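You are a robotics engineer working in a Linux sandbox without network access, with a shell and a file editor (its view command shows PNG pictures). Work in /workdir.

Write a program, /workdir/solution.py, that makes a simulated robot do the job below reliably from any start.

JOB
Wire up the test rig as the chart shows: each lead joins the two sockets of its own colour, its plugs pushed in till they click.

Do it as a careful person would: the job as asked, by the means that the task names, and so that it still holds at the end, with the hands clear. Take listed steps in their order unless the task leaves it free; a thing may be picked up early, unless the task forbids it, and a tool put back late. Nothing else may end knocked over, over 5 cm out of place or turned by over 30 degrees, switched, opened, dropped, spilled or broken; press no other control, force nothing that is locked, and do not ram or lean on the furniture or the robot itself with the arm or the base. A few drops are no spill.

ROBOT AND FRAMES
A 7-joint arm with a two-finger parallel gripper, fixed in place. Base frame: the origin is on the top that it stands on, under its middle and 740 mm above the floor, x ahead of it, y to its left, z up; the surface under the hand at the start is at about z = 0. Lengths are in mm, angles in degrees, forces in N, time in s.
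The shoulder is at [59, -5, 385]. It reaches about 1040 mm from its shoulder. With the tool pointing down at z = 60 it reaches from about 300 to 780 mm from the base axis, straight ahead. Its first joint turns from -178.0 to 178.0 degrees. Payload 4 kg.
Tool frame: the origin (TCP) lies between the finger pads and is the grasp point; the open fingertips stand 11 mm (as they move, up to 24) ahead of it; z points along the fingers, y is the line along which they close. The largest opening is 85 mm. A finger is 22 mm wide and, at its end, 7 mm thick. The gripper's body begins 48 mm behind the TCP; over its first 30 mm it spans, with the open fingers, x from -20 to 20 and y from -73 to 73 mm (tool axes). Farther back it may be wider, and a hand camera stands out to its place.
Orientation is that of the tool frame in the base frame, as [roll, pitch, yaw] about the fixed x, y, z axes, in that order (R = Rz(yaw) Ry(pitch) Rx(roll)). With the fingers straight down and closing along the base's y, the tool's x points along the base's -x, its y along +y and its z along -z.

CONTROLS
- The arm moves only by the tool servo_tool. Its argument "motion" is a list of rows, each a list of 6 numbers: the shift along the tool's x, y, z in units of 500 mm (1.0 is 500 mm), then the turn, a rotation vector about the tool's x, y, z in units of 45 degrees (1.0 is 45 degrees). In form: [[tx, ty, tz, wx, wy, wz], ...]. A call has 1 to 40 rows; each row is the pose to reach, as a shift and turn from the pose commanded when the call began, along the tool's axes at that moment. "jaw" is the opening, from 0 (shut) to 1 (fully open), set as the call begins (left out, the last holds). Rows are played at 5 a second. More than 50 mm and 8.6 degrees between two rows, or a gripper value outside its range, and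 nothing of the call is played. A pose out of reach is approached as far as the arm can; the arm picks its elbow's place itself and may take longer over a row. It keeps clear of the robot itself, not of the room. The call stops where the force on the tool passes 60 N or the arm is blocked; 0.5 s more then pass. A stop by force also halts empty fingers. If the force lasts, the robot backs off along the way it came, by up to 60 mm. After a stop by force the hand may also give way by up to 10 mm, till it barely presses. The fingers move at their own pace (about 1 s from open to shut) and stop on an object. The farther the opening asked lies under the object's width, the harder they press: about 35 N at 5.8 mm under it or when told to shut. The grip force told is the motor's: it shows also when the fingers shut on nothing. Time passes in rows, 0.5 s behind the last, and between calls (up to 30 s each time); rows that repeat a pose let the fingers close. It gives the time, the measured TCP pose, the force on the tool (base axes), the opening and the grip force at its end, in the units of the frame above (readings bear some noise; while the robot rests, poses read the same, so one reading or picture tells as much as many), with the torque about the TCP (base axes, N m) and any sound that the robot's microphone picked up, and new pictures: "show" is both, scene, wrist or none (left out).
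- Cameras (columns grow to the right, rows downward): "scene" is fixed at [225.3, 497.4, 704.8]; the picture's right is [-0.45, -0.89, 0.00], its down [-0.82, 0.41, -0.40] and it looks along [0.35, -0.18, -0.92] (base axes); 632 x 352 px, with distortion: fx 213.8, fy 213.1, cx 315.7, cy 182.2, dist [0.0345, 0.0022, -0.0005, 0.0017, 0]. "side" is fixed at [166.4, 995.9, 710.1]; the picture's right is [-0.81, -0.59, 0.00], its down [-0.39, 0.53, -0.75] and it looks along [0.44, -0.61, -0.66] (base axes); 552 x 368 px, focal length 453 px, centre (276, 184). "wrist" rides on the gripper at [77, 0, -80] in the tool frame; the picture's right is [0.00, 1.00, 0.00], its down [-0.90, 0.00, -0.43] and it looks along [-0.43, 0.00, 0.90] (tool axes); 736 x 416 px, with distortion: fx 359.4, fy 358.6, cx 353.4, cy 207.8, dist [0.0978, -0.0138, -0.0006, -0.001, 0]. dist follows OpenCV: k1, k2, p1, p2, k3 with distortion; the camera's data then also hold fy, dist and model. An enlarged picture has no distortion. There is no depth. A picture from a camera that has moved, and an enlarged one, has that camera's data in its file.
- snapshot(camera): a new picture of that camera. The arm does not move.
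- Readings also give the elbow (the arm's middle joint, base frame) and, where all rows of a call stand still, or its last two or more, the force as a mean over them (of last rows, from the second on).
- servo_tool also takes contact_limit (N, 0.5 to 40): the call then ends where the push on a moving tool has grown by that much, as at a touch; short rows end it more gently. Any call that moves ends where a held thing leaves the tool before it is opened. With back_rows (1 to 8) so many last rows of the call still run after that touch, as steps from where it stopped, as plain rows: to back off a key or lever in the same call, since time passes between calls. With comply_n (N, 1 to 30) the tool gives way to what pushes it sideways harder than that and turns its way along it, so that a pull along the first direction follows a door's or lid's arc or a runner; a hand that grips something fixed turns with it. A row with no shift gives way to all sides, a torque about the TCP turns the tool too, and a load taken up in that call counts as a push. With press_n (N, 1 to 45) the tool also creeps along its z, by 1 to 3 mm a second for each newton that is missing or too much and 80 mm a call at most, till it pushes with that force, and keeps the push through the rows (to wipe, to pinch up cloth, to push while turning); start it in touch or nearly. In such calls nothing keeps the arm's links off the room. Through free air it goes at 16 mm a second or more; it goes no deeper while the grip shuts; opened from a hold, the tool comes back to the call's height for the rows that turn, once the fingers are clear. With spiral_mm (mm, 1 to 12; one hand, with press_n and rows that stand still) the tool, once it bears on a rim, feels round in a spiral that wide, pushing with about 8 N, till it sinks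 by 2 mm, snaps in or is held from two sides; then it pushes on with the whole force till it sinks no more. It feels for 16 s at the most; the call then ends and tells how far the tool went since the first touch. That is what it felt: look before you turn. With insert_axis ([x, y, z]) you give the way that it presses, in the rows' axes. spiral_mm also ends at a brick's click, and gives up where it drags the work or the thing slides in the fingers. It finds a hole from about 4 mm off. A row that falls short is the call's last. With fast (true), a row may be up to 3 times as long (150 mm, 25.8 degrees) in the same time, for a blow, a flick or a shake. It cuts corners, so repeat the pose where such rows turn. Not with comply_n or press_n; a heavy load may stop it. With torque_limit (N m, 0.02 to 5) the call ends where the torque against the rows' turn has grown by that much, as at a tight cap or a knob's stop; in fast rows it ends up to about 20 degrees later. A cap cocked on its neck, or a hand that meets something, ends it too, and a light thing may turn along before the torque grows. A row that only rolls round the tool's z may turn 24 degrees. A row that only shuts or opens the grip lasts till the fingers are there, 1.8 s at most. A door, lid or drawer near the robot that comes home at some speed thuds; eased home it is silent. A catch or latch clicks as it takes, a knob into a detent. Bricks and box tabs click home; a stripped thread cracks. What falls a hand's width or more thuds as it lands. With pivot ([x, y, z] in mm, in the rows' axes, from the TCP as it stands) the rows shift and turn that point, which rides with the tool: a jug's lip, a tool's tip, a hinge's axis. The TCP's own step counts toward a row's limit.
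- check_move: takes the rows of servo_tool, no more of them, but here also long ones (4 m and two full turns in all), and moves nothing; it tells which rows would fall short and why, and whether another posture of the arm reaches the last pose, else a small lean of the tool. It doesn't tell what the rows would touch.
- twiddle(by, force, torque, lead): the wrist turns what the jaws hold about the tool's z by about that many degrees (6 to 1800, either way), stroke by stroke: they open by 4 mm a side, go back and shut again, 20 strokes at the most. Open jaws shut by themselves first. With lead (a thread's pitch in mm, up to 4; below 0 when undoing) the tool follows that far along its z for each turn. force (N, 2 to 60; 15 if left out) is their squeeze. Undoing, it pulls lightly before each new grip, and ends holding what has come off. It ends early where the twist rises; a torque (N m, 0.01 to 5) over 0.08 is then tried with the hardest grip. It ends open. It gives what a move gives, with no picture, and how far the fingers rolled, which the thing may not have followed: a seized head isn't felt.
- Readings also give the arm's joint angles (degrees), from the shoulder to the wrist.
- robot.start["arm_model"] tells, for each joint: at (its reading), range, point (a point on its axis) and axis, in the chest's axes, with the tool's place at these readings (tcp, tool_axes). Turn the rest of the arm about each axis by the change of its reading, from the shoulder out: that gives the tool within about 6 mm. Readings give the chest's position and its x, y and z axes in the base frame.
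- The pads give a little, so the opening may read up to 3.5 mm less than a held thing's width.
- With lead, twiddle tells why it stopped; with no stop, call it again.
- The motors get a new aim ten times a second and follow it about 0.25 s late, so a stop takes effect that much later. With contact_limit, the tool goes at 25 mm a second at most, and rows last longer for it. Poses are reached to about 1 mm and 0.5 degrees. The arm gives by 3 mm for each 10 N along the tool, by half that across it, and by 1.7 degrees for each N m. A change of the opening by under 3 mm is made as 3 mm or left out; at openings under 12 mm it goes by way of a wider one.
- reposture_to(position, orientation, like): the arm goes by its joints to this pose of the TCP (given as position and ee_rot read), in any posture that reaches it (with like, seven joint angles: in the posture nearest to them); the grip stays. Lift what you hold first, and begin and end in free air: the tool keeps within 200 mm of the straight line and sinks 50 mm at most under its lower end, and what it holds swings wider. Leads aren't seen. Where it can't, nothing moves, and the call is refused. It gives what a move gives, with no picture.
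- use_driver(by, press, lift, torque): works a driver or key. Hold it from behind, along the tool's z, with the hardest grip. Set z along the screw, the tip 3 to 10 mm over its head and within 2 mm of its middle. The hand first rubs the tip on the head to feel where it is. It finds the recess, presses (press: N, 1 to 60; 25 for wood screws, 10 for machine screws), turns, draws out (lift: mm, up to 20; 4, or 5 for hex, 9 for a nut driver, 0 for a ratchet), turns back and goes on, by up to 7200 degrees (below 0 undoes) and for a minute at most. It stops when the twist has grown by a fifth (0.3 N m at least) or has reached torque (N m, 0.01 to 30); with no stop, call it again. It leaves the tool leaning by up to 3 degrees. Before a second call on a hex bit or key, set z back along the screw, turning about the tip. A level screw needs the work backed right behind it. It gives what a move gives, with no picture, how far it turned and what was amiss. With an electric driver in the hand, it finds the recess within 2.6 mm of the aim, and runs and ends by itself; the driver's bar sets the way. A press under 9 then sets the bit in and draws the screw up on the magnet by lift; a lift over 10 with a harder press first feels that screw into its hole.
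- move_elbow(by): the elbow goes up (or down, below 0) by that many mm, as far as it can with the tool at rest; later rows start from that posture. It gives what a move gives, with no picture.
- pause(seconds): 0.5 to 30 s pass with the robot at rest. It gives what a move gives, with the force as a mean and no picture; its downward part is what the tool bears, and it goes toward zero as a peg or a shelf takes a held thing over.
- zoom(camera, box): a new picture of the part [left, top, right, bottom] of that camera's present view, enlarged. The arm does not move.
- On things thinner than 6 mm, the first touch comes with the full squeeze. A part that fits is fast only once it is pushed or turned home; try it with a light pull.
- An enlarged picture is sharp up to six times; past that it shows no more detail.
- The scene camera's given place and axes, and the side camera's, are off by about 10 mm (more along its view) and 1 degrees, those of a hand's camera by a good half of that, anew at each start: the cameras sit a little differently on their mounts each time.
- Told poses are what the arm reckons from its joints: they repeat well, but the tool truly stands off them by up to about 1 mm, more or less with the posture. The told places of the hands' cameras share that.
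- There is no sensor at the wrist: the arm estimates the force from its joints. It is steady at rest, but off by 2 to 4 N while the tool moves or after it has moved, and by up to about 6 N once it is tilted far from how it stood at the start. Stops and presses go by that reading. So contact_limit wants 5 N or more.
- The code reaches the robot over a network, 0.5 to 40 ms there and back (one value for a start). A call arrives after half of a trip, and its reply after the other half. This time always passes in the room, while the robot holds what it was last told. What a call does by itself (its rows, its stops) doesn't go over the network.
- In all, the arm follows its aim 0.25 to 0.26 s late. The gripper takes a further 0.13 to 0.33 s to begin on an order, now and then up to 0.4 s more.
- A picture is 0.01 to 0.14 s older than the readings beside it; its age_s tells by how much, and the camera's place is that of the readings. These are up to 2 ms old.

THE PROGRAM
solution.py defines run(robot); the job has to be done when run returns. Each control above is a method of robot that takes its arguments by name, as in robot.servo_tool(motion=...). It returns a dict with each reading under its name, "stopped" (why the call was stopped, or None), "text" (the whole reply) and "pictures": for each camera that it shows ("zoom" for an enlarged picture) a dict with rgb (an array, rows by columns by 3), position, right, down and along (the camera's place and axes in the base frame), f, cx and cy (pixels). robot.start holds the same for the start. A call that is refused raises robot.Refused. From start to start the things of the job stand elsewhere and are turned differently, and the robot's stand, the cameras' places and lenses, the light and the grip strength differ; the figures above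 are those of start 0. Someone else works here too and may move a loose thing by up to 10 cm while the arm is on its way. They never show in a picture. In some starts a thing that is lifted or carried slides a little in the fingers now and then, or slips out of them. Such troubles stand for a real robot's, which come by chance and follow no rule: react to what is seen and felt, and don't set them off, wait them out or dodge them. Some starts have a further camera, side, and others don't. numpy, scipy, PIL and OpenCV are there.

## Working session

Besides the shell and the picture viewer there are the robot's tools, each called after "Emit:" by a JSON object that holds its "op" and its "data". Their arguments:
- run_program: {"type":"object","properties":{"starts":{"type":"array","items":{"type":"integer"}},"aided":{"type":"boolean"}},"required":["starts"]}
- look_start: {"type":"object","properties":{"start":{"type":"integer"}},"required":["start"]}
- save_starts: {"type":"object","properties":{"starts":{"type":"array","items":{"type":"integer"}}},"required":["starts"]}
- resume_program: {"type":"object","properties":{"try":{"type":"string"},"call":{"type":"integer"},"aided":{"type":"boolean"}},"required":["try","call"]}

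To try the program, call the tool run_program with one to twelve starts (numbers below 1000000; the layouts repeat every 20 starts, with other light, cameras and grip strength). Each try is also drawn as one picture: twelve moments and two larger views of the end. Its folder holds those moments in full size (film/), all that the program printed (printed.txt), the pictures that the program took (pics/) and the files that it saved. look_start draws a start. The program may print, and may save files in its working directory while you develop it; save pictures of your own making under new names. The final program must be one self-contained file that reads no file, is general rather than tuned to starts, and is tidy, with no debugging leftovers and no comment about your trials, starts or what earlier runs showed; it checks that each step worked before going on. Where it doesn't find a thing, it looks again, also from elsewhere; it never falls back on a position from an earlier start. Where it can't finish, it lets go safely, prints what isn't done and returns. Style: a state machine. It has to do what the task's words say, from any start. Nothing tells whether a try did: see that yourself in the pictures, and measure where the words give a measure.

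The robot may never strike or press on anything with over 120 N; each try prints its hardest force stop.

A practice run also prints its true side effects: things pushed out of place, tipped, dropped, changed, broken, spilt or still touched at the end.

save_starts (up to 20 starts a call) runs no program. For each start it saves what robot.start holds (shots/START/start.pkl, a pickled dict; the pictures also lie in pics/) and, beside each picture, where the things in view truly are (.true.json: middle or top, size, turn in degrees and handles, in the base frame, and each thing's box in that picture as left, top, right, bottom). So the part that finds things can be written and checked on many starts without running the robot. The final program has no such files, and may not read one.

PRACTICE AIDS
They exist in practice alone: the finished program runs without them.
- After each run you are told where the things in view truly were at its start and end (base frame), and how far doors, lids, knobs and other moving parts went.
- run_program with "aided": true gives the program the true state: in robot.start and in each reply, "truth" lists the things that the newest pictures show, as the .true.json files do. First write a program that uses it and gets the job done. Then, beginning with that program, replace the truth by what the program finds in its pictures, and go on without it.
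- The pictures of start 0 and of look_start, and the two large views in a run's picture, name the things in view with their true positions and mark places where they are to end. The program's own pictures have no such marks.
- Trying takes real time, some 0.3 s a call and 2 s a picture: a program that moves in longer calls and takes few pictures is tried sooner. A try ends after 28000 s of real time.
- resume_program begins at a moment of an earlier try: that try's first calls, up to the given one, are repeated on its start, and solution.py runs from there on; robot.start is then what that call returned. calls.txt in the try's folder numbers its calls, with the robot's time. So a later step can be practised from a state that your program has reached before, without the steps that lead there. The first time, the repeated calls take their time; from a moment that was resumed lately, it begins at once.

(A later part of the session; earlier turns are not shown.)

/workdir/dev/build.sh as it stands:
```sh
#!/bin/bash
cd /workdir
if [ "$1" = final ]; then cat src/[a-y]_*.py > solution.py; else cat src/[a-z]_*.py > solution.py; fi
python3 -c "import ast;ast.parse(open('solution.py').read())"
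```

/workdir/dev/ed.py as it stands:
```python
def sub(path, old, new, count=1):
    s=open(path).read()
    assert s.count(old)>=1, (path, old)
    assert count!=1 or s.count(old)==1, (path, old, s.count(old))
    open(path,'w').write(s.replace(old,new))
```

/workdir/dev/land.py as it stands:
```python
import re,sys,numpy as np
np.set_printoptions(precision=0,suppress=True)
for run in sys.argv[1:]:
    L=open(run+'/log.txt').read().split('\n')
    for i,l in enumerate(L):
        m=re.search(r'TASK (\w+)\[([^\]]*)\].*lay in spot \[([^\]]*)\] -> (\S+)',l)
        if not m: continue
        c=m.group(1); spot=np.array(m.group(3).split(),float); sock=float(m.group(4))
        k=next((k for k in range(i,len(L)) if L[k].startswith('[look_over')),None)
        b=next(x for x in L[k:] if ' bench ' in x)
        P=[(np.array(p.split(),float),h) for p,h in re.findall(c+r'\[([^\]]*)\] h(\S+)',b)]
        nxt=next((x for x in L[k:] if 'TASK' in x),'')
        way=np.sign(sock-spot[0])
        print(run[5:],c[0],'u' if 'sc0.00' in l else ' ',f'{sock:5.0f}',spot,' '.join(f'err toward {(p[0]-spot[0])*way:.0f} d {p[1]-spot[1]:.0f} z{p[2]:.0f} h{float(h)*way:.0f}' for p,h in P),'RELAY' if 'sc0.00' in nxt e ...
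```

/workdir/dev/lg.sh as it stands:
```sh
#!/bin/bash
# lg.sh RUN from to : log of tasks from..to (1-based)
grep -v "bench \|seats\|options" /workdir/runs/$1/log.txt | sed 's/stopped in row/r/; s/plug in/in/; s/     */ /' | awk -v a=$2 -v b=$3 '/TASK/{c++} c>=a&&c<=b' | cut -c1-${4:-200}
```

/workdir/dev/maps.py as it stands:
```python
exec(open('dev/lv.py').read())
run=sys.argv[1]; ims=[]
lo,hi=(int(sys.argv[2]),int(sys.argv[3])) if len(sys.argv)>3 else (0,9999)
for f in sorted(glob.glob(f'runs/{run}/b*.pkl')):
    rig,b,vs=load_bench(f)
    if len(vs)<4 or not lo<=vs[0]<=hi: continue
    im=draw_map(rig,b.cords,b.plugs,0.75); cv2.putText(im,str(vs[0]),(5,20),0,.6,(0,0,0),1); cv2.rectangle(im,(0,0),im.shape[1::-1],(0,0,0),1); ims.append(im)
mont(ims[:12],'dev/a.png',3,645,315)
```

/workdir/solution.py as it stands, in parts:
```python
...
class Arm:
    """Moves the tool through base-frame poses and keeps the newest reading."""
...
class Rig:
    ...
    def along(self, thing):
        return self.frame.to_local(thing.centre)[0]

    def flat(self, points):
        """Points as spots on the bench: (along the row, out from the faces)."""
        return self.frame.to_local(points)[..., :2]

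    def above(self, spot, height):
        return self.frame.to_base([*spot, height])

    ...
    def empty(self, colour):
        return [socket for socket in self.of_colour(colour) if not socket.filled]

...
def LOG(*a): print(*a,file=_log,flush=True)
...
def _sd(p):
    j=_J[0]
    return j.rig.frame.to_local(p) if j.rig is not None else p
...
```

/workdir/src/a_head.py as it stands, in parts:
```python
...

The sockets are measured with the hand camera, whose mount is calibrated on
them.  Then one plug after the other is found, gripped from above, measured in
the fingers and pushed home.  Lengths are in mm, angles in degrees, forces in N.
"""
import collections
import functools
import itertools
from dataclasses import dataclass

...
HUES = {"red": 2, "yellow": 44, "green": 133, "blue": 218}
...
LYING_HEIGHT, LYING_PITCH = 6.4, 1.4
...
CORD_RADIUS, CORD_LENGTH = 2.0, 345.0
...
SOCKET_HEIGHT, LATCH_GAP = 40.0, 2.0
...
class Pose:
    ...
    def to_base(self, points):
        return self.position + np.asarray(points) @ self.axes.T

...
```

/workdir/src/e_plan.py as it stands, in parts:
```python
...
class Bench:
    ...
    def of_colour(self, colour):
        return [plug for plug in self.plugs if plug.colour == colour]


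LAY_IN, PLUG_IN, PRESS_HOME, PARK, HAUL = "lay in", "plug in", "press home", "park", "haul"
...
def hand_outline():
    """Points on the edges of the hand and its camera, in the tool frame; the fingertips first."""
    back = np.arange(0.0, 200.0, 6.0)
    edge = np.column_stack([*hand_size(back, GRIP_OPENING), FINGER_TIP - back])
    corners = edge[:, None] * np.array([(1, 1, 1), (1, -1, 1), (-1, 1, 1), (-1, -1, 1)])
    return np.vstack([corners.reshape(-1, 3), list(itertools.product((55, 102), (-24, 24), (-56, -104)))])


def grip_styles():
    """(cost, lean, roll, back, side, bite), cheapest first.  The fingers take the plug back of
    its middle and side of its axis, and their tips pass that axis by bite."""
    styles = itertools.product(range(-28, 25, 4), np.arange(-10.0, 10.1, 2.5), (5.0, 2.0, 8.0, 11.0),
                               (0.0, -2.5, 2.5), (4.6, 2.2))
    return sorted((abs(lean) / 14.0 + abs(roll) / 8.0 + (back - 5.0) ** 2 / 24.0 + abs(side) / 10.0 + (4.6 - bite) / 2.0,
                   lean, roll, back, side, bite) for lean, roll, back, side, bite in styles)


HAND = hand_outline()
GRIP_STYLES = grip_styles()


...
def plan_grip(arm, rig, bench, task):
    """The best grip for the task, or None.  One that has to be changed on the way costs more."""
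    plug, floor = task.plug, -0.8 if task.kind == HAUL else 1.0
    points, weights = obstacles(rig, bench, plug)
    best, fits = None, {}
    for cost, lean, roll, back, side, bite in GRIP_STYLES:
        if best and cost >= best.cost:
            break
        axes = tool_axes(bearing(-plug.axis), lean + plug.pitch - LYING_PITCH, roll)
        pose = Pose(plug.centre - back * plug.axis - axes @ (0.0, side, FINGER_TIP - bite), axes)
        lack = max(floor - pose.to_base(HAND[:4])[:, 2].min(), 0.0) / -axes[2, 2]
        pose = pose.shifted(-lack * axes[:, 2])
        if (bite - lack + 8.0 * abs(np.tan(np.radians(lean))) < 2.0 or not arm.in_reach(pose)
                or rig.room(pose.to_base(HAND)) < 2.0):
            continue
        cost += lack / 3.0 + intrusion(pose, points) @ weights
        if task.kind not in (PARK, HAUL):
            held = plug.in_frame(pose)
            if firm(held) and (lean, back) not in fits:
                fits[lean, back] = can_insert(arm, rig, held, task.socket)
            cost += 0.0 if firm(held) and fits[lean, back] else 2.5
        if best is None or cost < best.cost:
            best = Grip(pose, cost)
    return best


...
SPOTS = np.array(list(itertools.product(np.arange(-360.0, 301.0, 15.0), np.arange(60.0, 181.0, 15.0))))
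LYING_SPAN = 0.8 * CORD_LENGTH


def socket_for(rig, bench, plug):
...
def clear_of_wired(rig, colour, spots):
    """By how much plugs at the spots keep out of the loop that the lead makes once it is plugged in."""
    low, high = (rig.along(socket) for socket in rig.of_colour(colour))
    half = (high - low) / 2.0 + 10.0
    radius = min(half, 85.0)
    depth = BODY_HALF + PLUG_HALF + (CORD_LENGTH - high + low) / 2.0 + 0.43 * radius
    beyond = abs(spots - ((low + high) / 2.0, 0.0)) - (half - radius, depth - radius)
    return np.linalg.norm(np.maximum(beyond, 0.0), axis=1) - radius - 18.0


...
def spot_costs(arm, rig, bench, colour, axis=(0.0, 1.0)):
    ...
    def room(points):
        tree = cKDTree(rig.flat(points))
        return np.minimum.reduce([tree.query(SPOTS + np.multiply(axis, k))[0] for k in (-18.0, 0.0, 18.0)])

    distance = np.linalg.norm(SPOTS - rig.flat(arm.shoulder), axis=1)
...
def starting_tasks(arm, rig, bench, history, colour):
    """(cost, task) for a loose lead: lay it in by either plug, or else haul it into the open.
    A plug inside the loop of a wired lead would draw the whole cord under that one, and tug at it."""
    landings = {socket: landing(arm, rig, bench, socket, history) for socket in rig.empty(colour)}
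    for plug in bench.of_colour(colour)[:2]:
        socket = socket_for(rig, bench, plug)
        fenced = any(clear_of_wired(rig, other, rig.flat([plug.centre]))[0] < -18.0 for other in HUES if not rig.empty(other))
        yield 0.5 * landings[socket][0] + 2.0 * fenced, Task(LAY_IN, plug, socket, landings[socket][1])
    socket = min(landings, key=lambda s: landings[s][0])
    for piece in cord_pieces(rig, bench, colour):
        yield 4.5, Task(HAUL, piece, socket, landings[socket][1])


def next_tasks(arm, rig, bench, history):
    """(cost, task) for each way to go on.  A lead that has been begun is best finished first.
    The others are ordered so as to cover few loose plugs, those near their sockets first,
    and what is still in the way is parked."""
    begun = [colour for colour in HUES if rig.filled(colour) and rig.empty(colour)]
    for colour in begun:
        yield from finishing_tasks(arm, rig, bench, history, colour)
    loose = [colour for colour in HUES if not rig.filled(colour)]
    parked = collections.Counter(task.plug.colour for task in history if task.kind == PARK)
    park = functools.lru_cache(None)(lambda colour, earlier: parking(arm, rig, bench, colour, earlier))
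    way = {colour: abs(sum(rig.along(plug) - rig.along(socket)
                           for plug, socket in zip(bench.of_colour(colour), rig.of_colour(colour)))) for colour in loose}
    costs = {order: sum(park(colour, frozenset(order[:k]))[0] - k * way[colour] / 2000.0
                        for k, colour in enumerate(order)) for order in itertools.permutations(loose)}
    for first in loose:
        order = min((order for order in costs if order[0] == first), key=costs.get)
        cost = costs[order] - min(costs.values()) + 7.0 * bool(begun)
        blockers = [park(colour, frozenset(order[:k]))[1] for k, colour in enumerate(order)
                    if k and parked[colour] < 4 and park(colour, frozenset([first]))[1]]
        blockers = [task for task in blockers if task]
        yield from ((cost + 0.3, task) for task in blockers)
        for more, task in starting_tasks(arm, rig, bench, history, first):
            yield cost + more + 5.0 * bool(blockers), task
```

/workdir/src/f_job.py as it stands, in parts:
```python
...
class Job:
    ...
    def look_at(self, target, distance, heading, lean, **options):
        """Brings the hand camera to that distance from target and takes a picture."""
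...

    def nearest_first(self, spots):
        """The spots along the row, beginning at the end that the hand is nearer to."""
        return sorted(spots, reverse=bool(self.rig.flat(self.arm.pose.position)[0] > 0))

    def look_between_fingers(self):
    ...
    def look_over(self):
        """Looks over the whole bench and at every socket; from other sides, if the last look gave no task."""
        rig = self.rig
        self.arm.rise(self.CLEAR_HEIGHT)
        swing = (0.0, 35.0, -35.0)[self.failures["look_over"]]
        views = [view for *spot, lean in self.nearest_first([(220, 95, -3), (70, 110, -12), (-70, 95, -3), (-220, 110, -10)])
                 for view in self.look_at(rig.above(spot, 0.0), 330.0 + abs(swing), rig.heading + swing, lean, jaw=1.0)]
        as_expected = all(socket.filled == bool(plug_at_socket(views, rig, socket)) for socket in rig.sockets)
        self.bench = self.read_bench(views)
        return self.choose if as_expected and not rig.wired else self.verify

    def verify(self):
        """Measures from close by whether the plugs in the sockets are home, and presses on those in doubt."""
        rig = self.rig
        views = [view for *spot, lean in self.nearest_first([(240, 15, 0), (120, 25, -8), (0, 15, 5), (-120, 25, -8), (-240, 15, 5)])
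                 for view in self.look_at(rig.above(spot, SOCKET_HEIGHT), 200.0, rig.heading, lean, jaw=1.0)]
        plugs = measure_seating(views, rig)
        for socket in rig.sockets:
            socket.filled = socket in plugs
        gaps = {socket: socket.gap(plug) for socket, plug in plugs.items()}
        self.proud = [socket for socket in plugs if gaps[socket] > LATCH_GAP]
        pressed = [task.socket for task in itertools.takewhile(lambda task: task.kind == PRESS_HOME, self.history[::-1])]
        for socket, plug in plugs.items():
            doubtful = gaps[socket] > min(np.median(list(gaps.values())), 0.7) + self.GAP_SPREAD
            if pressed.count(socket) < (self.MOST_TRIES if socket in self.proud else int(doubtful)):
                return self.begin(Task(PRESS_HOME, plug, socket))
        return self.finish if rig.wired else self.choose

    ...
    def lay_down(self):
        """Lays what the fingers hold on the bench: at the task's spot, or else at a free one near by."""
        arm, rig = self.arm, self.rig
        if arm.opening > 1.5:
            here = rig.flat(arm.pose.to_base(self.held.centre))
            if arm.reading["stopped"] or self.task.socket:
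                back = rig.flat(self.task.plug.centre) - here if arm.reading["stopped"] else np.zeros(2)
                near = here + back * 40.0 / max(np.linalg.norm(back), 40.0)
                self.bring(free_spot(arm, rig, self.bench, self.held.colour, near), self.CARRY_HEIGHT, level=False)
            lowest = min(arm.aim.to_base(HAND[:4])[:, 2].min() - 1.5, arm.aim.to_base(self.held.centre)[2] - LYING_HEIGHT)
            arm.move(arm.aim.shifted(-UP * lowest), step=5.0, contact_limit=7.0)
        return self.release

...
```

```bash
cd /workdir && dev/lg.sh 021_start26 8 9 200; echo; dev/lg.sh 021_start30 8 9 200; echo; dev/lg.sh 021_start28 9 10 200; echo; dev/lg.sh 019_start21 4 4 200
```

```text
 TASK blue[230.6 102.4   6.4] h63 p1 sc1.00 in -> 260
 plan_grip blue[230.8 102.3   6.4] h63 p1 sc1.00 in -> 260 cost 1.43 held [-5.   0.  21.6] lean 7 roll 2 ERR [-0.9 -0.7  0.4] h1 p0
 plan_grip blue[231.1 102.8   6.4] h62 p1 sc0.97 in -> 260 cost 1.43 held [-5.   0.  21.6] lean 7 roll 2 ERR [-0.6 -0.2  0.4] h0 p0
 fit_held_plug v93 [-5.5  0.  22. ] p6.7 -> [-6.6 -0.4 22. ] p6.8 sc1.00 TRUE [-6.7  0.1 22.5] p7
[lay_down] call 287 t=498.1 v93 cpu 33
[look_over] call 291 t=504.3 v93 cpu 33
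 TASK blue[223.1  73.7   6.4] h42 p1 sc1.00 in -> 260
 plan_grip blue[223.4  73.8   6.4] h43 p1 sc1.00 in -> 260 cost 0.35 held [-5.   0.  19.4] lean -1 roll 2 ERR [-0.3 -0.2  0.4] h1 p0
 plan_grip blue[223.8  73.6   6.4] h42 p1 sc1.00 in -> 260 cost 0.35 held [-5.   0.  19.4] lean -1 roll 3 ERR [ 0.1 -0.4  0.4] h0 p0
 fit_held_plug v102 [-4.9  0.  19.5] p-1.3 -> [-5.1 -0.4 19.5] p-1.1 sc1.00 TRUE [-4.9 -0.2 19.9] p-0
 hole_offset v103 0.25
 call 319 stop: r 11: LIMIT | heard None F[-1.0, 1.1, -0.1] w12.2 at [258.3  25.5  59.7]
 after probe: tip-socket [ 0.1 -3.6  0.4] rot [173.9, -0.5, 90.3]
 call 320 stop: r 20: LIMIT | heard snap F[-0.8, 1.3, -0.9] w12.2 at [258.   18.7  59.6]
 after push: tip-socket [  0.3 -10.4   0.5] rot [173.2, -0.2, 90.9]
[look_over] call 322 t=549.8 v103 cpu 37
[verify] call 331 t=557.4 v107 cpu 39
 measure_seating [108, 109, 110, 111, 112] r66:-0.3/0 r160:0.1/-0 y-66:-0.3/0 g-22:-0.1/0 b22:-0.3/0 b260:-0.2/0 y-160:-0.2/0 g-260:-0.1/0
[finish] call 341 t=567.4 v112 cpu 40
TRACE lo su, R1+, R2+, G1+, G2+, Y1+, Y2+, B1+, B2 L in la re, B2+ ov ve fi

 TASK blue[240.3 107.    6.4] h60 p1 sc1.00 in -> 260
 plan_grip blue[239.8 107.    6.4] h60 p1 sc1.00 in -> 260 cost 2.09 held [-5.   0.  21.8] lean -1 roll 10 ERR [-1.1  0.4  0.4] h-0 p0
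 plan_grip blue[239.6 106.6   6.4] h59 p1 sc1.00 in -> 260 cost 2.09 held [-5.   0.  21.8] lean -1 roll 10 ERR [-1.3 -0.1  0.4] h-1 p0
 fit_held_plug v95 [-5.  -0.  22.2] p-1.4 -> [-5.6 -0.6 22.2] p-1.5 sc1.00 TRUE [-5.8 -0.  22.1] p-1
[lay_down] call 292 t=503.1 v95 cpu 37
[look_over] call 296 t=509.7 v95 cpu 37
 TASK blue[222.3  73.1   6.4] h41 p1 sc1.00 in -> 260
 plan_grip blue[222.4  72.6   6.4] h41 p1 sc1.00 in -> 260 cost 1.12 held [-5.  -2.5 20. ] lean -1 roll 5 ERR [-0.5 -0.1  0.4] h0 p0
 plan_grip blue[222.6  72.7   6.4] h41 p1 sc1.00 in -> 260 cost 1.12 held [-5.  -2.5 20. ] lean -1 roll 5 ERR [-0.3  0.   0.4] h-0 p0
 fit_held_plug v104 [-5.6 -0.  20.3] p-1.5 -> [-5.9 -0.8 20.3] p-1.5 sc1.00 TRUE [-5.2  0.5 20.5] p-1
 hole_offset v105 -0.07
 call 324 stop: r 12: LIMIT | heard None F[0.1, 1.3, 0.9] w12.3 at [257.6  24.9  60.5]
 after probe: tip-socket [-0.2 -4.6  0.5] rot [172.0, -0.8, 90.4]
 call 325 stop: r 19: LIMIT | heard snap F[0.4, 2.5, 0.7] w12.3 at [257.4  19.2  60.4]
 after push: tip-socket [ -0.2 -10.3   0.4] rot [171.6, -0.7, 90.6]
[look_over] call 327 t=553.1 v105 cpu 41
[verify] call 336 t=560.4 v109 cpu 42
 measure_seating [110, 111, 112, 113, 114] r66:0.1/-1 r160:0.4/-2 y-66:0.3/-1 g-22:0.1/-1 b22:-0.1/-1 b260:-0.0/-0 y-160:0.3/-1 g-260:0.4/0
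[finish] call 346 t=570.8 v114 cpu 44
TRACE lo su, G1+, G2+, R1+, R2+, Y1+, Y2+, B1+, B2 L in la re, B2+ ov ve fi

 TASK blue[233.1  65.4   6.4] h48 p1 sc1.00 in -> 260
 plan_grip blue[233.7  65.5   6.4] h48 p1 sc1.00 in -> 260 cost 1.43 held [-5.   0.  21.6] lean 7 roll 2 ERR [-0.5 -0.8  0.4] h0 p0
 plan_grip blue[233.8  65.4   6.4] h48 p1 sc1.00 in -> 260 cost 1.43 held [-5.   0.  21.6] lean 7 roll 2 ERR [-0.5 -0.9  0.4] h0 p0
 fit_held_plug v101 [-4.4  0.  21.3] p6.6 -> [-4.5 -0.6 21.4] p6.7 sc1.00 TRUE [-3.9 -0.5 21.4] p7
 hole_offset v102 -0.2
 call 320 stop: r 14: LIMIT | heard None F[2.2, 2.4, -1.5] w12.4 at [256.9  26.8  60.3]
 after probe: tip-socket [-0.2 -4.3  0.1] rot [170.1, 7.2, 88.8]
 call 321 stop: r 19: LIMIT | heard None F[2.6, 1.3, -0.6] w12.4 at [255.9  25.2  61.9]
 call 322 stop: r 22: LIMIT | heard None F[3.6, 2.7, -0.6] w12.4 at [254.9  24.4  62.5]
 after push: tip-socket [-0.7 -6.4  2.2] rot [168.6, 6.8, 90.3]
[back_off] call 322 t=582.1 v102 cpu 39
 fit_held_plug v103 [-4.5 -0.6 21.4] p6.7 -> [-3.8 -0.6 21.4] p11.7 sc1.00 TRUE [-3.1  0.4 21.2] p12
[lay_down] call 326 t=587.9 v103 cpu 39
[look_over] call 330 t=593.9 v103 cpu 39
 TASK blue[223.4  73.9   6.4] h24 p1 sc1.00 in -> 260
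 plan_grip blue[223.7  74.    6.4] h25 p1 sc1.00 in -> 260 cost 0.64 held [-5.   2.5 19.5] lean -1 roll 3 ERR [-0.6 -0.3 -0.6] h0 p2
 plan_grip blue[223.7  73.7   6.4] h25 p1 sc1.00 in -> 260 cost 0.64 held [-5.   2.5 19.5] lean -1 roll 2 ERR [-0.6 -0.6 -0.6] h-0 p2
 fit_held_plug v112 [-4.8  0.  19.9] p-1.3 -> [-5.9 -0.1 20. ] p-0.8 sc1.00 TRUE [-4.6  0.4 19.3] p1
 hole_offset v113 -0.25
 call 358 stop: r 12: LIMIT | heard None F[1.6, 2.5, 0.1] w12.4 at [258.   26.   59.6]
 after probe: tip-socket [ 0.2 -3.9  0.2] rot [173.8, 0.1, 90.3]
 call 359 stop: r 20: LIMIT | heard snap F[1.6, 1.7, 0.3] w12.4 at [257.8  19.3  59.8]
 after push: tip-socket [  0.4 -10.6   0.4] rot [173.4, 0.1, 90.7]
[look_over] call 361 t=637.9 v113 cpu 43
[verify] call 370 t=645.4 v117 cpu 45
 measure_seating [118, 119, 120, 121, 122] r66:0.5/-0 r160:0.4/-0 y-66:0.4/-1 g-22:0.6/-1 b22:0.5/-1 b260:0.3/-0 y-160:0.1/-1 g-260:0.4/-0
[finish] call 380 t=655.5 v122 cpu 46
TRACE lo su, R1+, R2+, Bp, G1 H in al pr2 pu re, G2+, Y1+, Y2+, B1+, B2 L in al pr pu ba ca in la re, B2+ ov ve fi

 TASK red[-51.  177.7   6.4] h-84 p1 sc1.00 in -> 66
 plan_grip red[-51.2 178.2   6.4] h-84 p1 sc1.00 in -> 66 cost 0.00 held [-5.   0.  19.3] lean -1 roll 0 ERR [-0.1  0.4  0.4] h0 p0
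 plan_grip red[-51.4 177.8   6.4] h-84 p1 sc1.00 in -> 66 cost 0.00 held [-5.  -0.  19.3] lean -1 roll -0 ERR [-0.4  0.   0.4] h0 p0
 fit_held_plug v57 [-4.7 -0.  19.4] p-1.7 -> [-5.4  0.4 19.4] p-2.0 sc0.95 TRUE [-5.1  0.4 19.7] p-2
 hole_offset v58 -0.02
 call 164 stop: r 8: LIMIT | heard None F[1.6, -1.8, 1.0] w12.0 at [65.6 29.5 58.5]
 call 167 stop: r 7: LIMIT | heard None F[0.5, 1.6, -0.4] w12.0 at [64.9 33.1 62.3]
 call 170 stop: r 8: LIMIT | heard None F[-0.6, 1.0, 2.4] w12.0 at [65.9 28.6 58.1]
 call 173 stop: r 9: LIMIT | heard None F[-0.7, 0.8, -0.1] w12.0 at [65.2 33.1 62.3]
 after probe: tip-socket [-0.3  8.5  2.3] rot [179.7, -1.0, 90.1]
[back_off] call 174 t=294.4 v58 cpu 21
 fit_held_plug v59 [-5.4  0.4 19.4] p-2.0 -> [-9.8 -1.7 19.4] p-2.2 sc0.91 TRUE [-10.7   0.1  18.9] p-4
 hole_offset v60 0.02
 call 183 stop: r 11: LIMIT | heard None F[-2.1, -1.3, 1.0] w12.0 at [65.9 29.3 58.7]
 after probe: tip-socket [-1.8 -4.2 -0.3] rot [-180.0, -0.9, 90.1]
 call 184 stop: r 18: LIMIT | heard snap F[-0.4, 0.6, 0.6] w12.0 at [65.5 23.4 59.8]
 after push: tip-socket [ -1.9 -10.    0.5] rot [179.6, -1.3, 90.3]
[look_over] call 186 t=314.6 v60 cpu 21
```

```bash
cd /workdir && dev/build.sh final && python3 -m pyflakes solution.py 2>&1 | head; awk 'length>120{print FILENAME": "FNR": "length}' src/[a-y]_*.py; python3 - <<'EOF'
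import ast,re
s=open('solution.py').read(); t=ast.parse(s)
names=set()
for n in ast.walk(t):
    if isinstance(n,(ast.FunctionDef,ast.ClassDef)): names.add(n.name)
    if isinstance(n,ast.Name) and isinstance(n.ctx,ast.Store): names.add(n.id)
    if isinstance(n,ast.Attribute) and isinstance(n.ctx,ast.Store): names.add(n.attr)
    if isinstance(n,ast.arg): names.add(n.arg)
print([n for n in names if len(re.findall(r'\b'+n+r'\b',s))<2])
print(len(s.split('\n')),len(s))
EOF
cat runs/021_start22/calls.txt | sed -n '1,12p' | cut -c1-200
```

```text
python3.13: No module named pyflakes
src/e_plan.py: 60: 121
src/e_plan.py: 272: 126
src/e_plan.py: 290: 121
src/f_job.py: 179: 125
src/f_job.py: 188: 133
src/f_job.py: 195: 121
src/f_job.py: 360: 122
[]
1443 68951
1 1.3 s servo_tool
2 1.3 s snapshot
3 6.0 s servo_tool
4 9.1 s servo_tool
5 9.1 s snapshot
6 13.5 s servo_tool
7 13.6 s snapshot
8 13.8 s zoom
9 13.9 s zoom
10 14.0 s zoom
11 14.1 s zoom
12 14.2 s zoom
```

View /workdir/runs/021_start31/film.png

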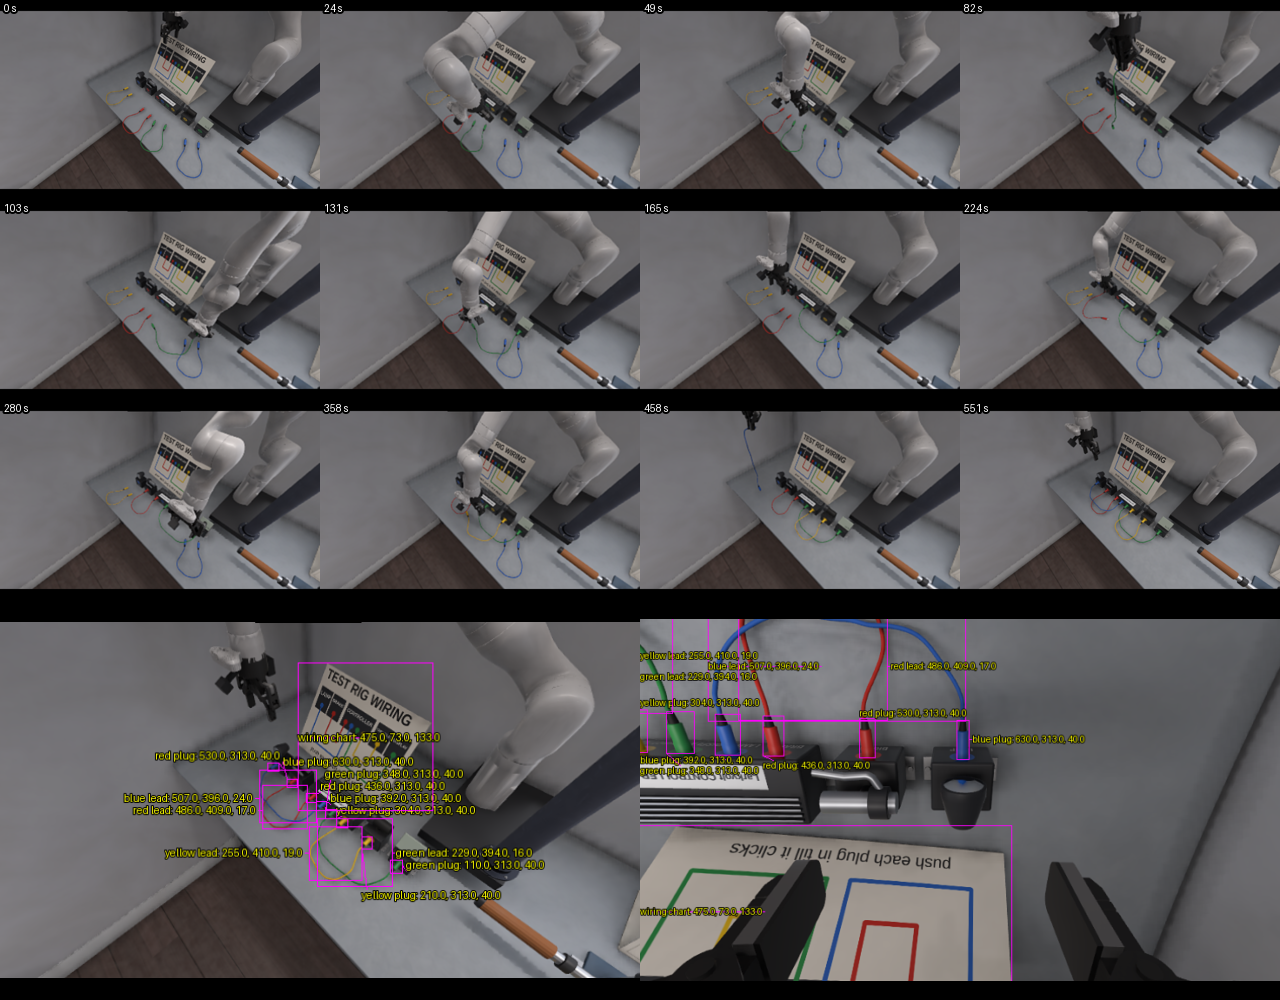

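```bash
cd /workdir && python3 - <<'EOF'
exec(open('dev/ed.py').read())
sub('src/a_head.py','''The sockets are measured with the hand camera, whose mount is calibrated on
them.  Then one plug after the other is found, gripped from above, measured in
the fingers and pushed home.  Lengths are in mm, angles in degrees, forces in N.
''','''The sockets are measured with the hand camera, whose mount is calibrated on
them.  Each lead is then lifted by one plug till it hangs free of the others,
and its far end is laid in the open.  Either plug in turn is measured in the
fingers and pushed in till it clicks.  The bench is looked over anew after each
step, and at the end every plug's seating is measured.

Lengths are in mm, angles in degrees, forces in N.
''')
sub('src/e_plan.py','''    return sorted((abs(lean) / 14.0 + abs(roll) / 8.0 + (back - 5.0) ** 2 / 24.0 + abs(side) / 10.0 + (4.6 - bite) / 2.0,
                   lean, roll, back, side, bite) for lean, roll, back, side, bite in styles)
''','''    return sorted((abs(lean) / 14.0 + abs(roll) / 8.0 + (back - 5.0) ** 2 / 24.0 + abs(side) / 10.0
                   + (4.6 - bite) / 2.0, lean, roll, back, side, bite) for lean, roll, back, side, bite in styles)
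''')
sub('src/e_plan.py','''        fenced = any(clear_of_wired(rig, other, rig.flat([plug.centre]))[0] < -18.0 for other in HUES if not rig.empty(other))
''','''        fenced = any(clear_of_wired(rig, other, rig.flat([plug.centre]))[0] < -PLUG_ROOM
                     for other in HUES if not rig.empty(other))
''')
sub('src/e_plan.py','''axis=1) - radius - 18.0''','''axis=1) - radius - PLUG_ROOM''')
sub('src/e_plan.py','''LYING_SPAN = 0.8 * CORD_LENGTH
''','''LYING_SPAN = 0.8 * CORD_LENGTH
PLUG_ROOM = 18.0
''')
sub('src/e_plan.py','''        return np.minimum.reduce([tree.query(SPOTS + np.multiply(axis, k))[0] for k in (-18.0, 0.0, 18.0)])
''','''        return np.minimum.reduce([tree.query(SPOTS + np.multiply(axis, k * PLUG_ROOM))[0] for k in (-1, 0, 1)])
''')
sub('src/e_plan.py','''    way = {colour: abs(sum(rig.along(plug) - rig.along(socket)
                           for plug, socket in zip(bench.of_colour(colour), rig.of_colour(colour)))) for colour in loose}
''','''    way = {colour: abs(sum(rig.along(plug) - rig.along(socket)
                           for plug, socket in zip(bench.of_colour(colour), rig.of_colour(colour))))
           for colour in loose}
''')
sub('src/f_job.py','''        views = [view for *spot, lean in self.nearest_first([(220, 95, -3), (70, 110, -12), (-70, 95, -3), (-220, 110, -10)])
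                 for view in self.look_at(rig.above(spot, 0.0), 330.0 + abs(swing), rig.heading + swing, lean, jaw=1.0)]
''','''        views = self.look_along([(220, 95, -3), (70, 110, -12), (-70, 95, -3), (-220, 110, -10)],
                                0.0, 330.0 + abs(swing), swing)
''')
sub('src/f_job.py','''        views = [view for *spot, lean in self.nearest_first([(240, 15, 0), (120, 25, -8), (0, 15, 5), (-120, 25, -8), (-240, 15, 5)])
                 for view in self.look_at(rig.above(spot, SOCKET_HEIGHT), 200.0, rig.heading, lean, jaw=1.0)]
''','''        views = self.look_along([(240, 15, 0), (120, 25, -8), (0, 15, 5), (-120, 25, -8), (-240, 15, 5)],
                                SOCKET_HEIGHT, 200.0)
''')
sub('src/f_job.py','''    def nearest_first(self, spots):
        """The spots along the row, beginning at the end that the hand is nearer to."""
        return sorted(spots, reverse=bool(self.rig.flat(self.arm.pose.position)[0] > 0))
''','''    def look_along(self, stops, height, distance, swing=0.0):
        """Pictures of the stops (along, out, lean), beginning at the end of the row that the hand is nearer to."""
        rig = self.rig
        return [view for *spot, lean in sorted(stops, reverse=bool(rig.flat(self.arm.pose.position)[0] > 0))
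                for view in self.look_at(rig.above(spot, height), distance, rig.heading + swing, lean, jaw=1.0)]
''')
sub('src/f_job.py','''        pressed = [task.socket for task in itertools.takewhile(lambda task: task.kind == PRESS_HOME, self.history[::-1])]
''','''        latest = itertools.takewhile(lambda task: task.kind == PRESS_HOME, reversed(self.history))
        pressed = [task.socket for task in latest]
''')
sub('src/f_job.py','''            lowest = min(arm.aim.to_base(HAND[:4])[:, 2].min() - 1.5, arm.aim.to_base(self.held.centre)[2] - LYING_HEIGHT)
''','''            lowest = min(arm.aim.to_base(FINGERTIPS)[:, 2].min() - 1.5,
                         arm.aim.to_base(self.held.centre)[2] - LYING_HEIGHT)
''')
sub('src/e_plan.py','pose.to_base(HAND[:4])','pose.to_base(FINGERTIPS)')
sub('src/e_plan.py','''HAND = hand_outline()
''','''HAND = hand_outline()
FINGERTIPS = HAND[:4]
''')
EOF
awk 'length>120{print FILENAME": "FNR": "length}' src/[a-y]_*.py
dev/build.sh; cat > dev/x4.py <<'EOF'

import random
_rnd=random.Random(); _play=Arm.play; _drops=[0]
def _p(self,poses,**o):
    j=_J[0]
    if _drops[0]==0 and not hasattr(self,'seeded'):
        self.seeded=1; _rnd.seed(int(self.pose.position.sum()*10))
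    moving=np.linalg.norm(poses[-1].position-self.aim.position)>30
    if j.held is not None and moving and 10<self.opening<15 and _drops[0]<5 and len(poses)>3 and poses[-1].position[2]>65 and _rnd.random()<0.16:
        k=_rnd.randrange(1,len(poses)); _drops[0]+=1
        _play(self,poses[:k],**o)
        LOG('     DROP at',_sd(self.pose.position)); print('drop at',_sd(self.pose.position).round())
        _play(self,[self.aim],jaw=0.25); _play(self,[self.aim]*2); _play(self,[self.aim],jaw=0.0)
        self.reading['stopped']='left'; self.aim=self.pose
        return False
    return _play(self,poses,**o)
Arm.play=_p
EOF
cat dev/x4.py >> solution.py
```

```text
(no output)
```

Emit:
{"op": "run_program", "data": {"starts": [40,46,52,57], "aided": true}}

```text
start 40: the program ran to its end; ended at 1071 s after 629 calls; force stops 0; side effects: none; picture: runs/022_start40/film.png
truly, at the start (base frame, mm): blue lead middle [262.0, 544.0, 1.0]; blue plug middle [299.0, 446.0, 6.0], turned -178.0 degrees; blue plug middle [231.0, 443.0, 6.0], turned -178.0 degrees; red lead middle [523.0, 522.0, 3.0]; red plug middle [544.0, 420.0, 6.0], turned 172.0 degrees; red plug middle [476.0, 428.0, 6.0], turned 172.0 degrees; yellow lead middle [684.0, 564.0, -2.0]; yellow plug middle [702.0, 461.0, 6.0], turned 171.0 degrees; yellow plug middle [634.0, 471.0, 6.0], turned 171.0 degrees; green lead middle [455.0, 463.0, 3.0]; green plug middle [476.0, 360.0, 6.0], turned 172.0 degrees; green plug middle [408.0, 369.0, 6.0], turned 172.0 degrees; wiring chart middle [442.0, 40.0, 133.0], turned 162.0 degrees
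truly, at the end (base frame, mm): blue lead middle [612.0, 396.0, 23.0]; blue plug middle [730.0, 313.0, 40.0], turned -179.0 degrees; blue plug middle [492.0, 313.0, 40.0], turned -180.0 degrees; red lead middle [584.0, 409.0, 17.0]; red plug middle [630.0, 313.0, 40.0], turned -180.0 degrees; red plug middle [536.0, 313.0, 40.0], turned -180.0 degrees; yellow lead middle [358.0, 409.0, 18.0]; yellow plug middle [404.0, 313.0, 40.0], turned -180.0 degrees; yellow plug middle [310.0, 313.0, 40.0], turned -180.0 degrees; green lead middle [330.0, 393.0, 19.0]; green plug middle [210.0, 313.0, 40.0], turned 0.0 degrees; green plug middle [448.0, 313.0, 40.0], turned 0.0 degrees; wiring chart middle [442.0, 40.0, 133.0], turned 162.0 degrees
drop at [153.  85. 126.]
drop at [ -6. 150.  86.]
drop at [  5.  87. 439.]
drop at [-221.   72.  149.]
drop at [-123.  109.  380.]
lo su, R1 ap gr li ho out la re, Rp ap gr li la re, Rp, G1 ap gr li ho out la re, G1 ap gr li ho out la re, Bp, G1 ap gr li ho la re, Bp, Gp, G1+, G2+, Y1 H in la re, R1+, R2+, B1+, B2+, Y1+, Yu+, Y2+ ov ve fi

start 46: the program ran to its end; ended at 760 s after 486 calls; force stops 0; side effects: none; picture: runs/022_start46/film.png
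truly, at the start (base frame, mm): blue lead middle [209.0, 514.0, 2.0]; blue plug middle [246.0, 416.0, 6.0], turned -178.0 degrees; blue plug middle [177.0, 414.0, 6.0], turned -178.0 degrees; red lead middle [492.0, 482.0, 3.0]; red plug middle [540.0, 387.0, 6.0], turned -172.0 degrees; red plug middle [471.0, 380.0, 6.0], turned -172.0 degrees; yellow lead middle [740.0, 454.0, 3.0]; yellow plug middle [746.0, 350.0, 6.0], turned 164.0 degrees; yellow plug middle [679.0, 369.0, 6.0], turned 164.0 degrees; green lead middle [392.0, 500.0, 4.0]; green plug middle [416.0, 400.0, 6.0], turned 179.0 degrees; green plug middle [360.0, 401.0, 6.0], turned 178.0 degrees
truly, at the end (base frame, mm): blue lead middle [607.0, 396.0, 22.0]; blue plug middle [730.0, 313.0, 40.0], turned -179.0 degrees; blue plug middle [492.0, 313.0, 40.0], turned 180.0 degrees; red lead middle [582.0, 408.0, 16.0]; red plug middle [630.0, 314.0, 41.0], turned -180.0 degrees; red plug middle [536.0, 313.0, 40.0], turned -180.0 degrees; yellow lead middle [354.0, 409.0, 19.0]; yellow plug middle [404.0, 313.0, 40.0], turned 180.0 degrees; yellow plug middle [310.0, 313.0, 40.0], turned -180.0 degrees; green lead middle [329.0, 394.0, 17.0]; green plug middle [448.0, 313.0, 40.0], turned -180.0 degrees; green plug middle [210.0, 313.0, 40.0], turned 180.0 degrees; wiring chart middle [346.0, 71.0, 133.0], turned 172.0 degrees
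drop at [70. 94. 48.]
drop at [-102.  106.  222.]
drop at [-112.  108.  341.]
drop at [-141.  201.   71.]
drop at [ -4.  45. 437.]
lo su, R1 ap gr li la re, G1 ap gr li ho la re, G1 ap gr li ho la re, G1 ap gr li la re, G1+, G2+, Y1 H in al pr2 pu re, Y2+, R1 ap gr li ho out la re, R1+, R2+, B1+, B2+ ov ve, Gh ap gr pu re ov ve fi

start 52: the program ran to its end; ended at 822 s after 499 calls; force stops 0; side effects: none; picture: runs/022_start52/film.png
truly, at the start (base frame, mm): blue lead middle [192.0, 555.0, 0.0]; blue plug middle [277.0, 493.0, 6.0], turned -145.0 degrees; blue plug middle [220.0, 454.0, 6.0], turned -145.0 degrees; red lead middle [456.0, 470.0, 4.0]; red plug middle [533.0, 399.0, 6.0], turned -156.0 degrees; red plug middle [464.0, 362.0, 6.0], turned -157.0 degrees; yellow lead middle [694.0, 549.0, 0.0]; yellow plug middle [714.0, 446.0, 6.0], turned 172.0 degrees; yellow plug middle [647.0, 455.0, 6.0], turned 172.0 degrees; green lead middle [370.0, 468.0, 4.0]; green plug middle [386.0, 361.0, 6.0], turned 171.0 degrees; green plug middle [321.0, 381.0, 6.0], turned 173.0 degrees
truly, at the end (base frame, mm): blue lead middle [612.0, 396.0, 21.0]; blue plug middle [730.0, 313.0, 40.0], turned -179.0 degrees; blue plug middle [492.0, 313.0, 40.0], turned -180.0 degrees; red lead middle [581.0, 408.0, 16.0]; red plug middle [630.0, 313.0, 40.0], turned -179.0 degrees; red plug middle [536.0, 313.0, 40.0], turned -180.0 degrees; yellow lead middle [353.0, 410.0, 19.0]; yellow plug middle [404.0, 313.0, 40.0], turned -180.0 degrees; yellow plug middle [310.0, 313.0, 40.0], turned -180.0 degrees; green lead middle [327.0, 393.0, 19.0]; green plug middle [210.0, 313.0, 40.0], turned 0.0 degrees; green plug middle [448.0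, 313.0, 40.0], turned 0.0 degrees; wiring chart middle [589.0, 103.0, 133.0], turned -176.0 degrees
drop at [137.  74.  81.]
drop at [ -7. 139. 163.]
drop at [-196.  198.   79.]
drop at [37. 62. 81.]
drop at [192.  55. 269.]
lo su, R1 H in al la re, G1 ap gr li ho la re, G1+, G2+, Y1+, Y2+, R1+, R2+, B1 ap gr li la re, B1 H in al la re, B1 ap gr li ho out la re, B1 H in la re, B1+, B2+ ov ve fi

start 57: the program ran to its end; ended at 1284 s after 716 calls; force stops 0; side effects: none; picture: runs/022_start57/film.png
truly, at the start (base frame, mm): blue lead middle [400.0, 684.0, 3.0]; blue plug middle [332.0, 604.0, 6.0], turned 120.0 degrees; blue plug middle [297.0, 664.0, 6.0], turned 120.0 degrees; red lead middle [415.0, 340.0, 2.0]; red plug middle [311.0, 314.0, 6.0], turned 87.0 degrees; red plug middle [322.0, 376.0, 6.0], turned 87.0 degrees; yellow lead middle [456.0, 231.0, -1.0]; yellow plug middle [360.0, 190.0, 6.0], turned 95.0 degrees; yellow plug middle [355.0, 258.0, 6.0], turned 94.0 degrees; green lead middle [409.0, 474.0, 3.0]; green plug middle [313.0, 427.0, 6.0], turned 94.0 degrees; green plug middle [310.0, 496.0, 6.0], turned 99.0 degrees; wiring chart middle [-99.0, 556.0, 133.0], turned 96.0 degrees
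truly, at the end (base frame, mm): blue lead middle [296.0, 291.0, 21.0]; blue plug middle [213.0, 170.0, 40.0], turned 91.0 degrees; blue plug middle [213.0, 408.0, 40.0], turned 89.0 degrees; red lead middle [307.0, 320.0, 16.0]; red plug middle [213.0, 270.0, 40.0], turned 90.0 degrees; red plug middle [213.0, 364.0, 40.0], turned 90.0 degrees; yellow lead middle [309.0, 537.0, 17.0]; yellow plug middle [213.0, 496.0, 40.0], turned 90.0 degrees; yellow plug middle [213.0, 590.0, 40.0], turned 89.0 degrees; green lead middle [293.0, 570.0, 15.0]; green plug middle [214.0, 453.0, 41.0], turned 92.0 degrees; green plug middle [213.0, 690.0, 40.0], turned 89.0 degrees; wiring chart middle [-99.0, 556.0, 133.0], turned 96.0 degrees
drop at [103.  48. 223.]
drop at [ 53. 112. 438.]
drop at [28. 51. 78.]
drop at [-118.   87.  266.]
drop at [-133.  117.  293.]
lo su, R1 ap gr li ho out la re, R1 ap gr li ho out la re, B1 H in al la re, G1 ap gr li ho out la re, G1 H in la re, G1 ap gr li ho out la re, G1+, G2 L in al pr2 pu re, Y1 H in la re, R1+, R2+, B1+, B2+, Y1+, Yu H in la re, Y1 H in al pr2 pu re, Yu+, Yu+, Y2 ap gr re, Y2+ ov ve fi
```

```bash
cd /workdir && tail -5 solution.py && grep -B1 "^\[lay_down\]" runs/022_start{40,52,57}/log.txt | grep fit_held | cut -c1-170; python3 dev/land.py runs/022_start57 runs/022_start40; grep -h "measure_seating" runs/022_start{46,57}/log.txt | tail -8 | cut -c1-200; grep -l Traceback runs/0{19,2}*/log.txt; python3 dev/maps.py 022_start57 120 999
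```

```text
        _play(self,[self.aim],jaw=0.25); _play(self,[self.aim]*2); _play(self,[self.aim],jaw=0.0)
        self.reading['stopped']='left'; self.aim=self.pose
        return False
    return _play(self,poses,**o)
Arm.play=_p
runs/022_start40/log.txt-     fit_held_plug v116 [-4.7  0.  21.3] p-25.2 -> [-4.4  1.1 21.3] p-25.3 sc1.00 TRUE [-4.6 -1.5 20.9] p-25
runs/022_start52/log.txt-     fit_held_plug v125 [-10.7  -0.   21.5] p10.6 -> [-10.8  -0.6  21.5] p11.0 sc0.86 TRUE [-9.8 -0.5 21.9] p12
runs/022_start57/log.txt-     fit_held_plug v63 [-4.6  0.  19.1] p-1.4 -> [-4.3  0.6 19.1] p-9.5 sc0.92 TRUE [-3.8  0.1 19.7] p-1
runs/022_start57/log.txt-     fit_held_plug v100 [-5.6 -0.  19.4] p-1.5 -> [-11.2   0.3  19.4] p-8.2 sc0.86 TRUE [-9.4 -0.3 17.9] p-5
runs/022_start57/log.txt-     fit_held_plug v158 [-5.4 -0.  19.4] p-1.4 -> [-10.2   0.2  19.4] p-8.4 sc1.00 TRUE [-9.  -0.  18.3] p-6
022_start57 r      66 [225. 105.] err toward 22 d -5 z6 h-62 err toward 119 d -57 z8 h-42 
022_start57 r     160 [-45. 180.] err toward 96 d -24 z8 h-83 err toward 77 d -68 z8 h-97 
022_start57 b      22 [270. 105.] err toward 30 d -21 z6 h-55 err toward 234 d -55 z9 h11 
022_start57 g    -260 [-30. 150.] err toward 12 d -18 z6 h-71 err toward 84 d -60 z8 h-74 
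022_start57 g     -22 [-225.  135.] err toward 178 d -63 z6 h4 err toward 18 d -87 z6 h-40 
022_start57 g     -22 [-195.  180.] err toward 73 d -32 z9 h-98 err toward 11 d -13 z6 h-81 
022_start57 g    -260 [-60. 105.] err toward 36 d -36 z8 h-42 
022_start57 y     -66 [-195.  180.] err toward 90 d -119 z6 h-0 err toward -62 d -54 z6 h-52 
022_start57 r      66 [240. 165.] err toward -26 d -94 z8 h-55 
022_start57 b      22 [240. 150.] err toward 24 d -11 z6 h-69 
022_start57 y    -160 [-30. 150.] err toward -40 d -110 z6 h-33 RELAY
022_start57 y u  -160 [ 15. 180.] err toward 150 d -121 z6 h-4 err toward -25 d -27 z9 h-73 
022_start57 y     -66 [-210.  165.] err toward -42 d -88 z6 h-26 RELAY
022_start57 y u   -66 [-225.  150.] err toward -27 d -62 z9 h-44 RELAY
022_start57 y u   -66 [-195.  180.] err toward -46 d -81 z8 h-38 
022_start40 r     160 [-15. 150.] err toward 160 d -82 z8 h-21 err toward 5 d -2 z6 h-72 
022_start40 g    -260 [-30. 150.] err toward -12 d -11 z6 h-75 err toward -54 d -27 z8 h-95 
022_start40 g    -260 [-15. 105.] err toward -0 d -18 z6 h-53 err toward 193 d -65 z6 h7 
022_start40 g    -260 [-75. 120.] err toward -11 d 38 z9 h110 err toward 37 d 46 z6 h79 
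022_start40 g     -22 [-195.  135.] err toward 1 d 4 z6 h-63 
022_start40 y     -66 [-315.  105.] err toward 22 d -19 z6 h-56 err toward 223 d -45 z6 h2 
022_start40 r     160 [ 30. 180.] err toward 8 d -8 z6 h-68 
022_start40 b     260 [120. 105.] err toward 1 d -3 z6 h-38 
022_start40 y     -66 [-195.  165.] err toward -61 d -86 z6 h-46 RELAY
022_start40 y u   -66 [-255.  150.] err toward -37 d -56 z6 h-66 
     measure_seating [139, 140, 141, 142, 143] r66:0.3/-1 r160:0.5/-2 y-66:-0.1/-1 g-22:0.8/2 b22:0.1/-1 b260:-0.0/0 y-160:-0.1/-1 g-260:-0.1/-0
     measure_seating [144, 145, 146] r66:0.5/-0 r160:-0.5/-0 y-66:0.4/0 g-22:1.2/1 b22:0.1/0 y-160:-0.1/0 g-260:0.2/0
     measure_seating [151, 152, 153, 154, 155] r66:0.3/-0 r160:0.6/-2 y-66:-0.2/-0 g-22:0.4/-0 b22:0.1/-0 b260:0.4/-0 y-160:-0.3/-1 g-260:-0.1/-0
     measure_seating [155, 156, 157] r66:0.2/0 y-160:0.4/1 g-22:-0.1/-1 b22:-0.2/0 g-260:0.4/0
     measure_seating [173, 174, 175] r160:0.3/0 r66:0.0/0 y-66:0.0/0 g-22:-0.1/0 b22:0.0/0 g-260:0.1/0
     measure_seating [182, 183, 184] r160:-0.0/0 r66:-0.2/-0 y-66:-0.1/0 g-22:-0.2/-0 b22:-0.3/-0 g-260:-0.4/0
     measure_seating [209, 210, 211, 212, 213] r160:0.4/-0 r66:0.5/-1 y-66:0.3/-0 y-160:0.1/-2 g-22:0.6/-1 b260:0.8/1 b22:0.3/-1 g-260:0.5/1
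```

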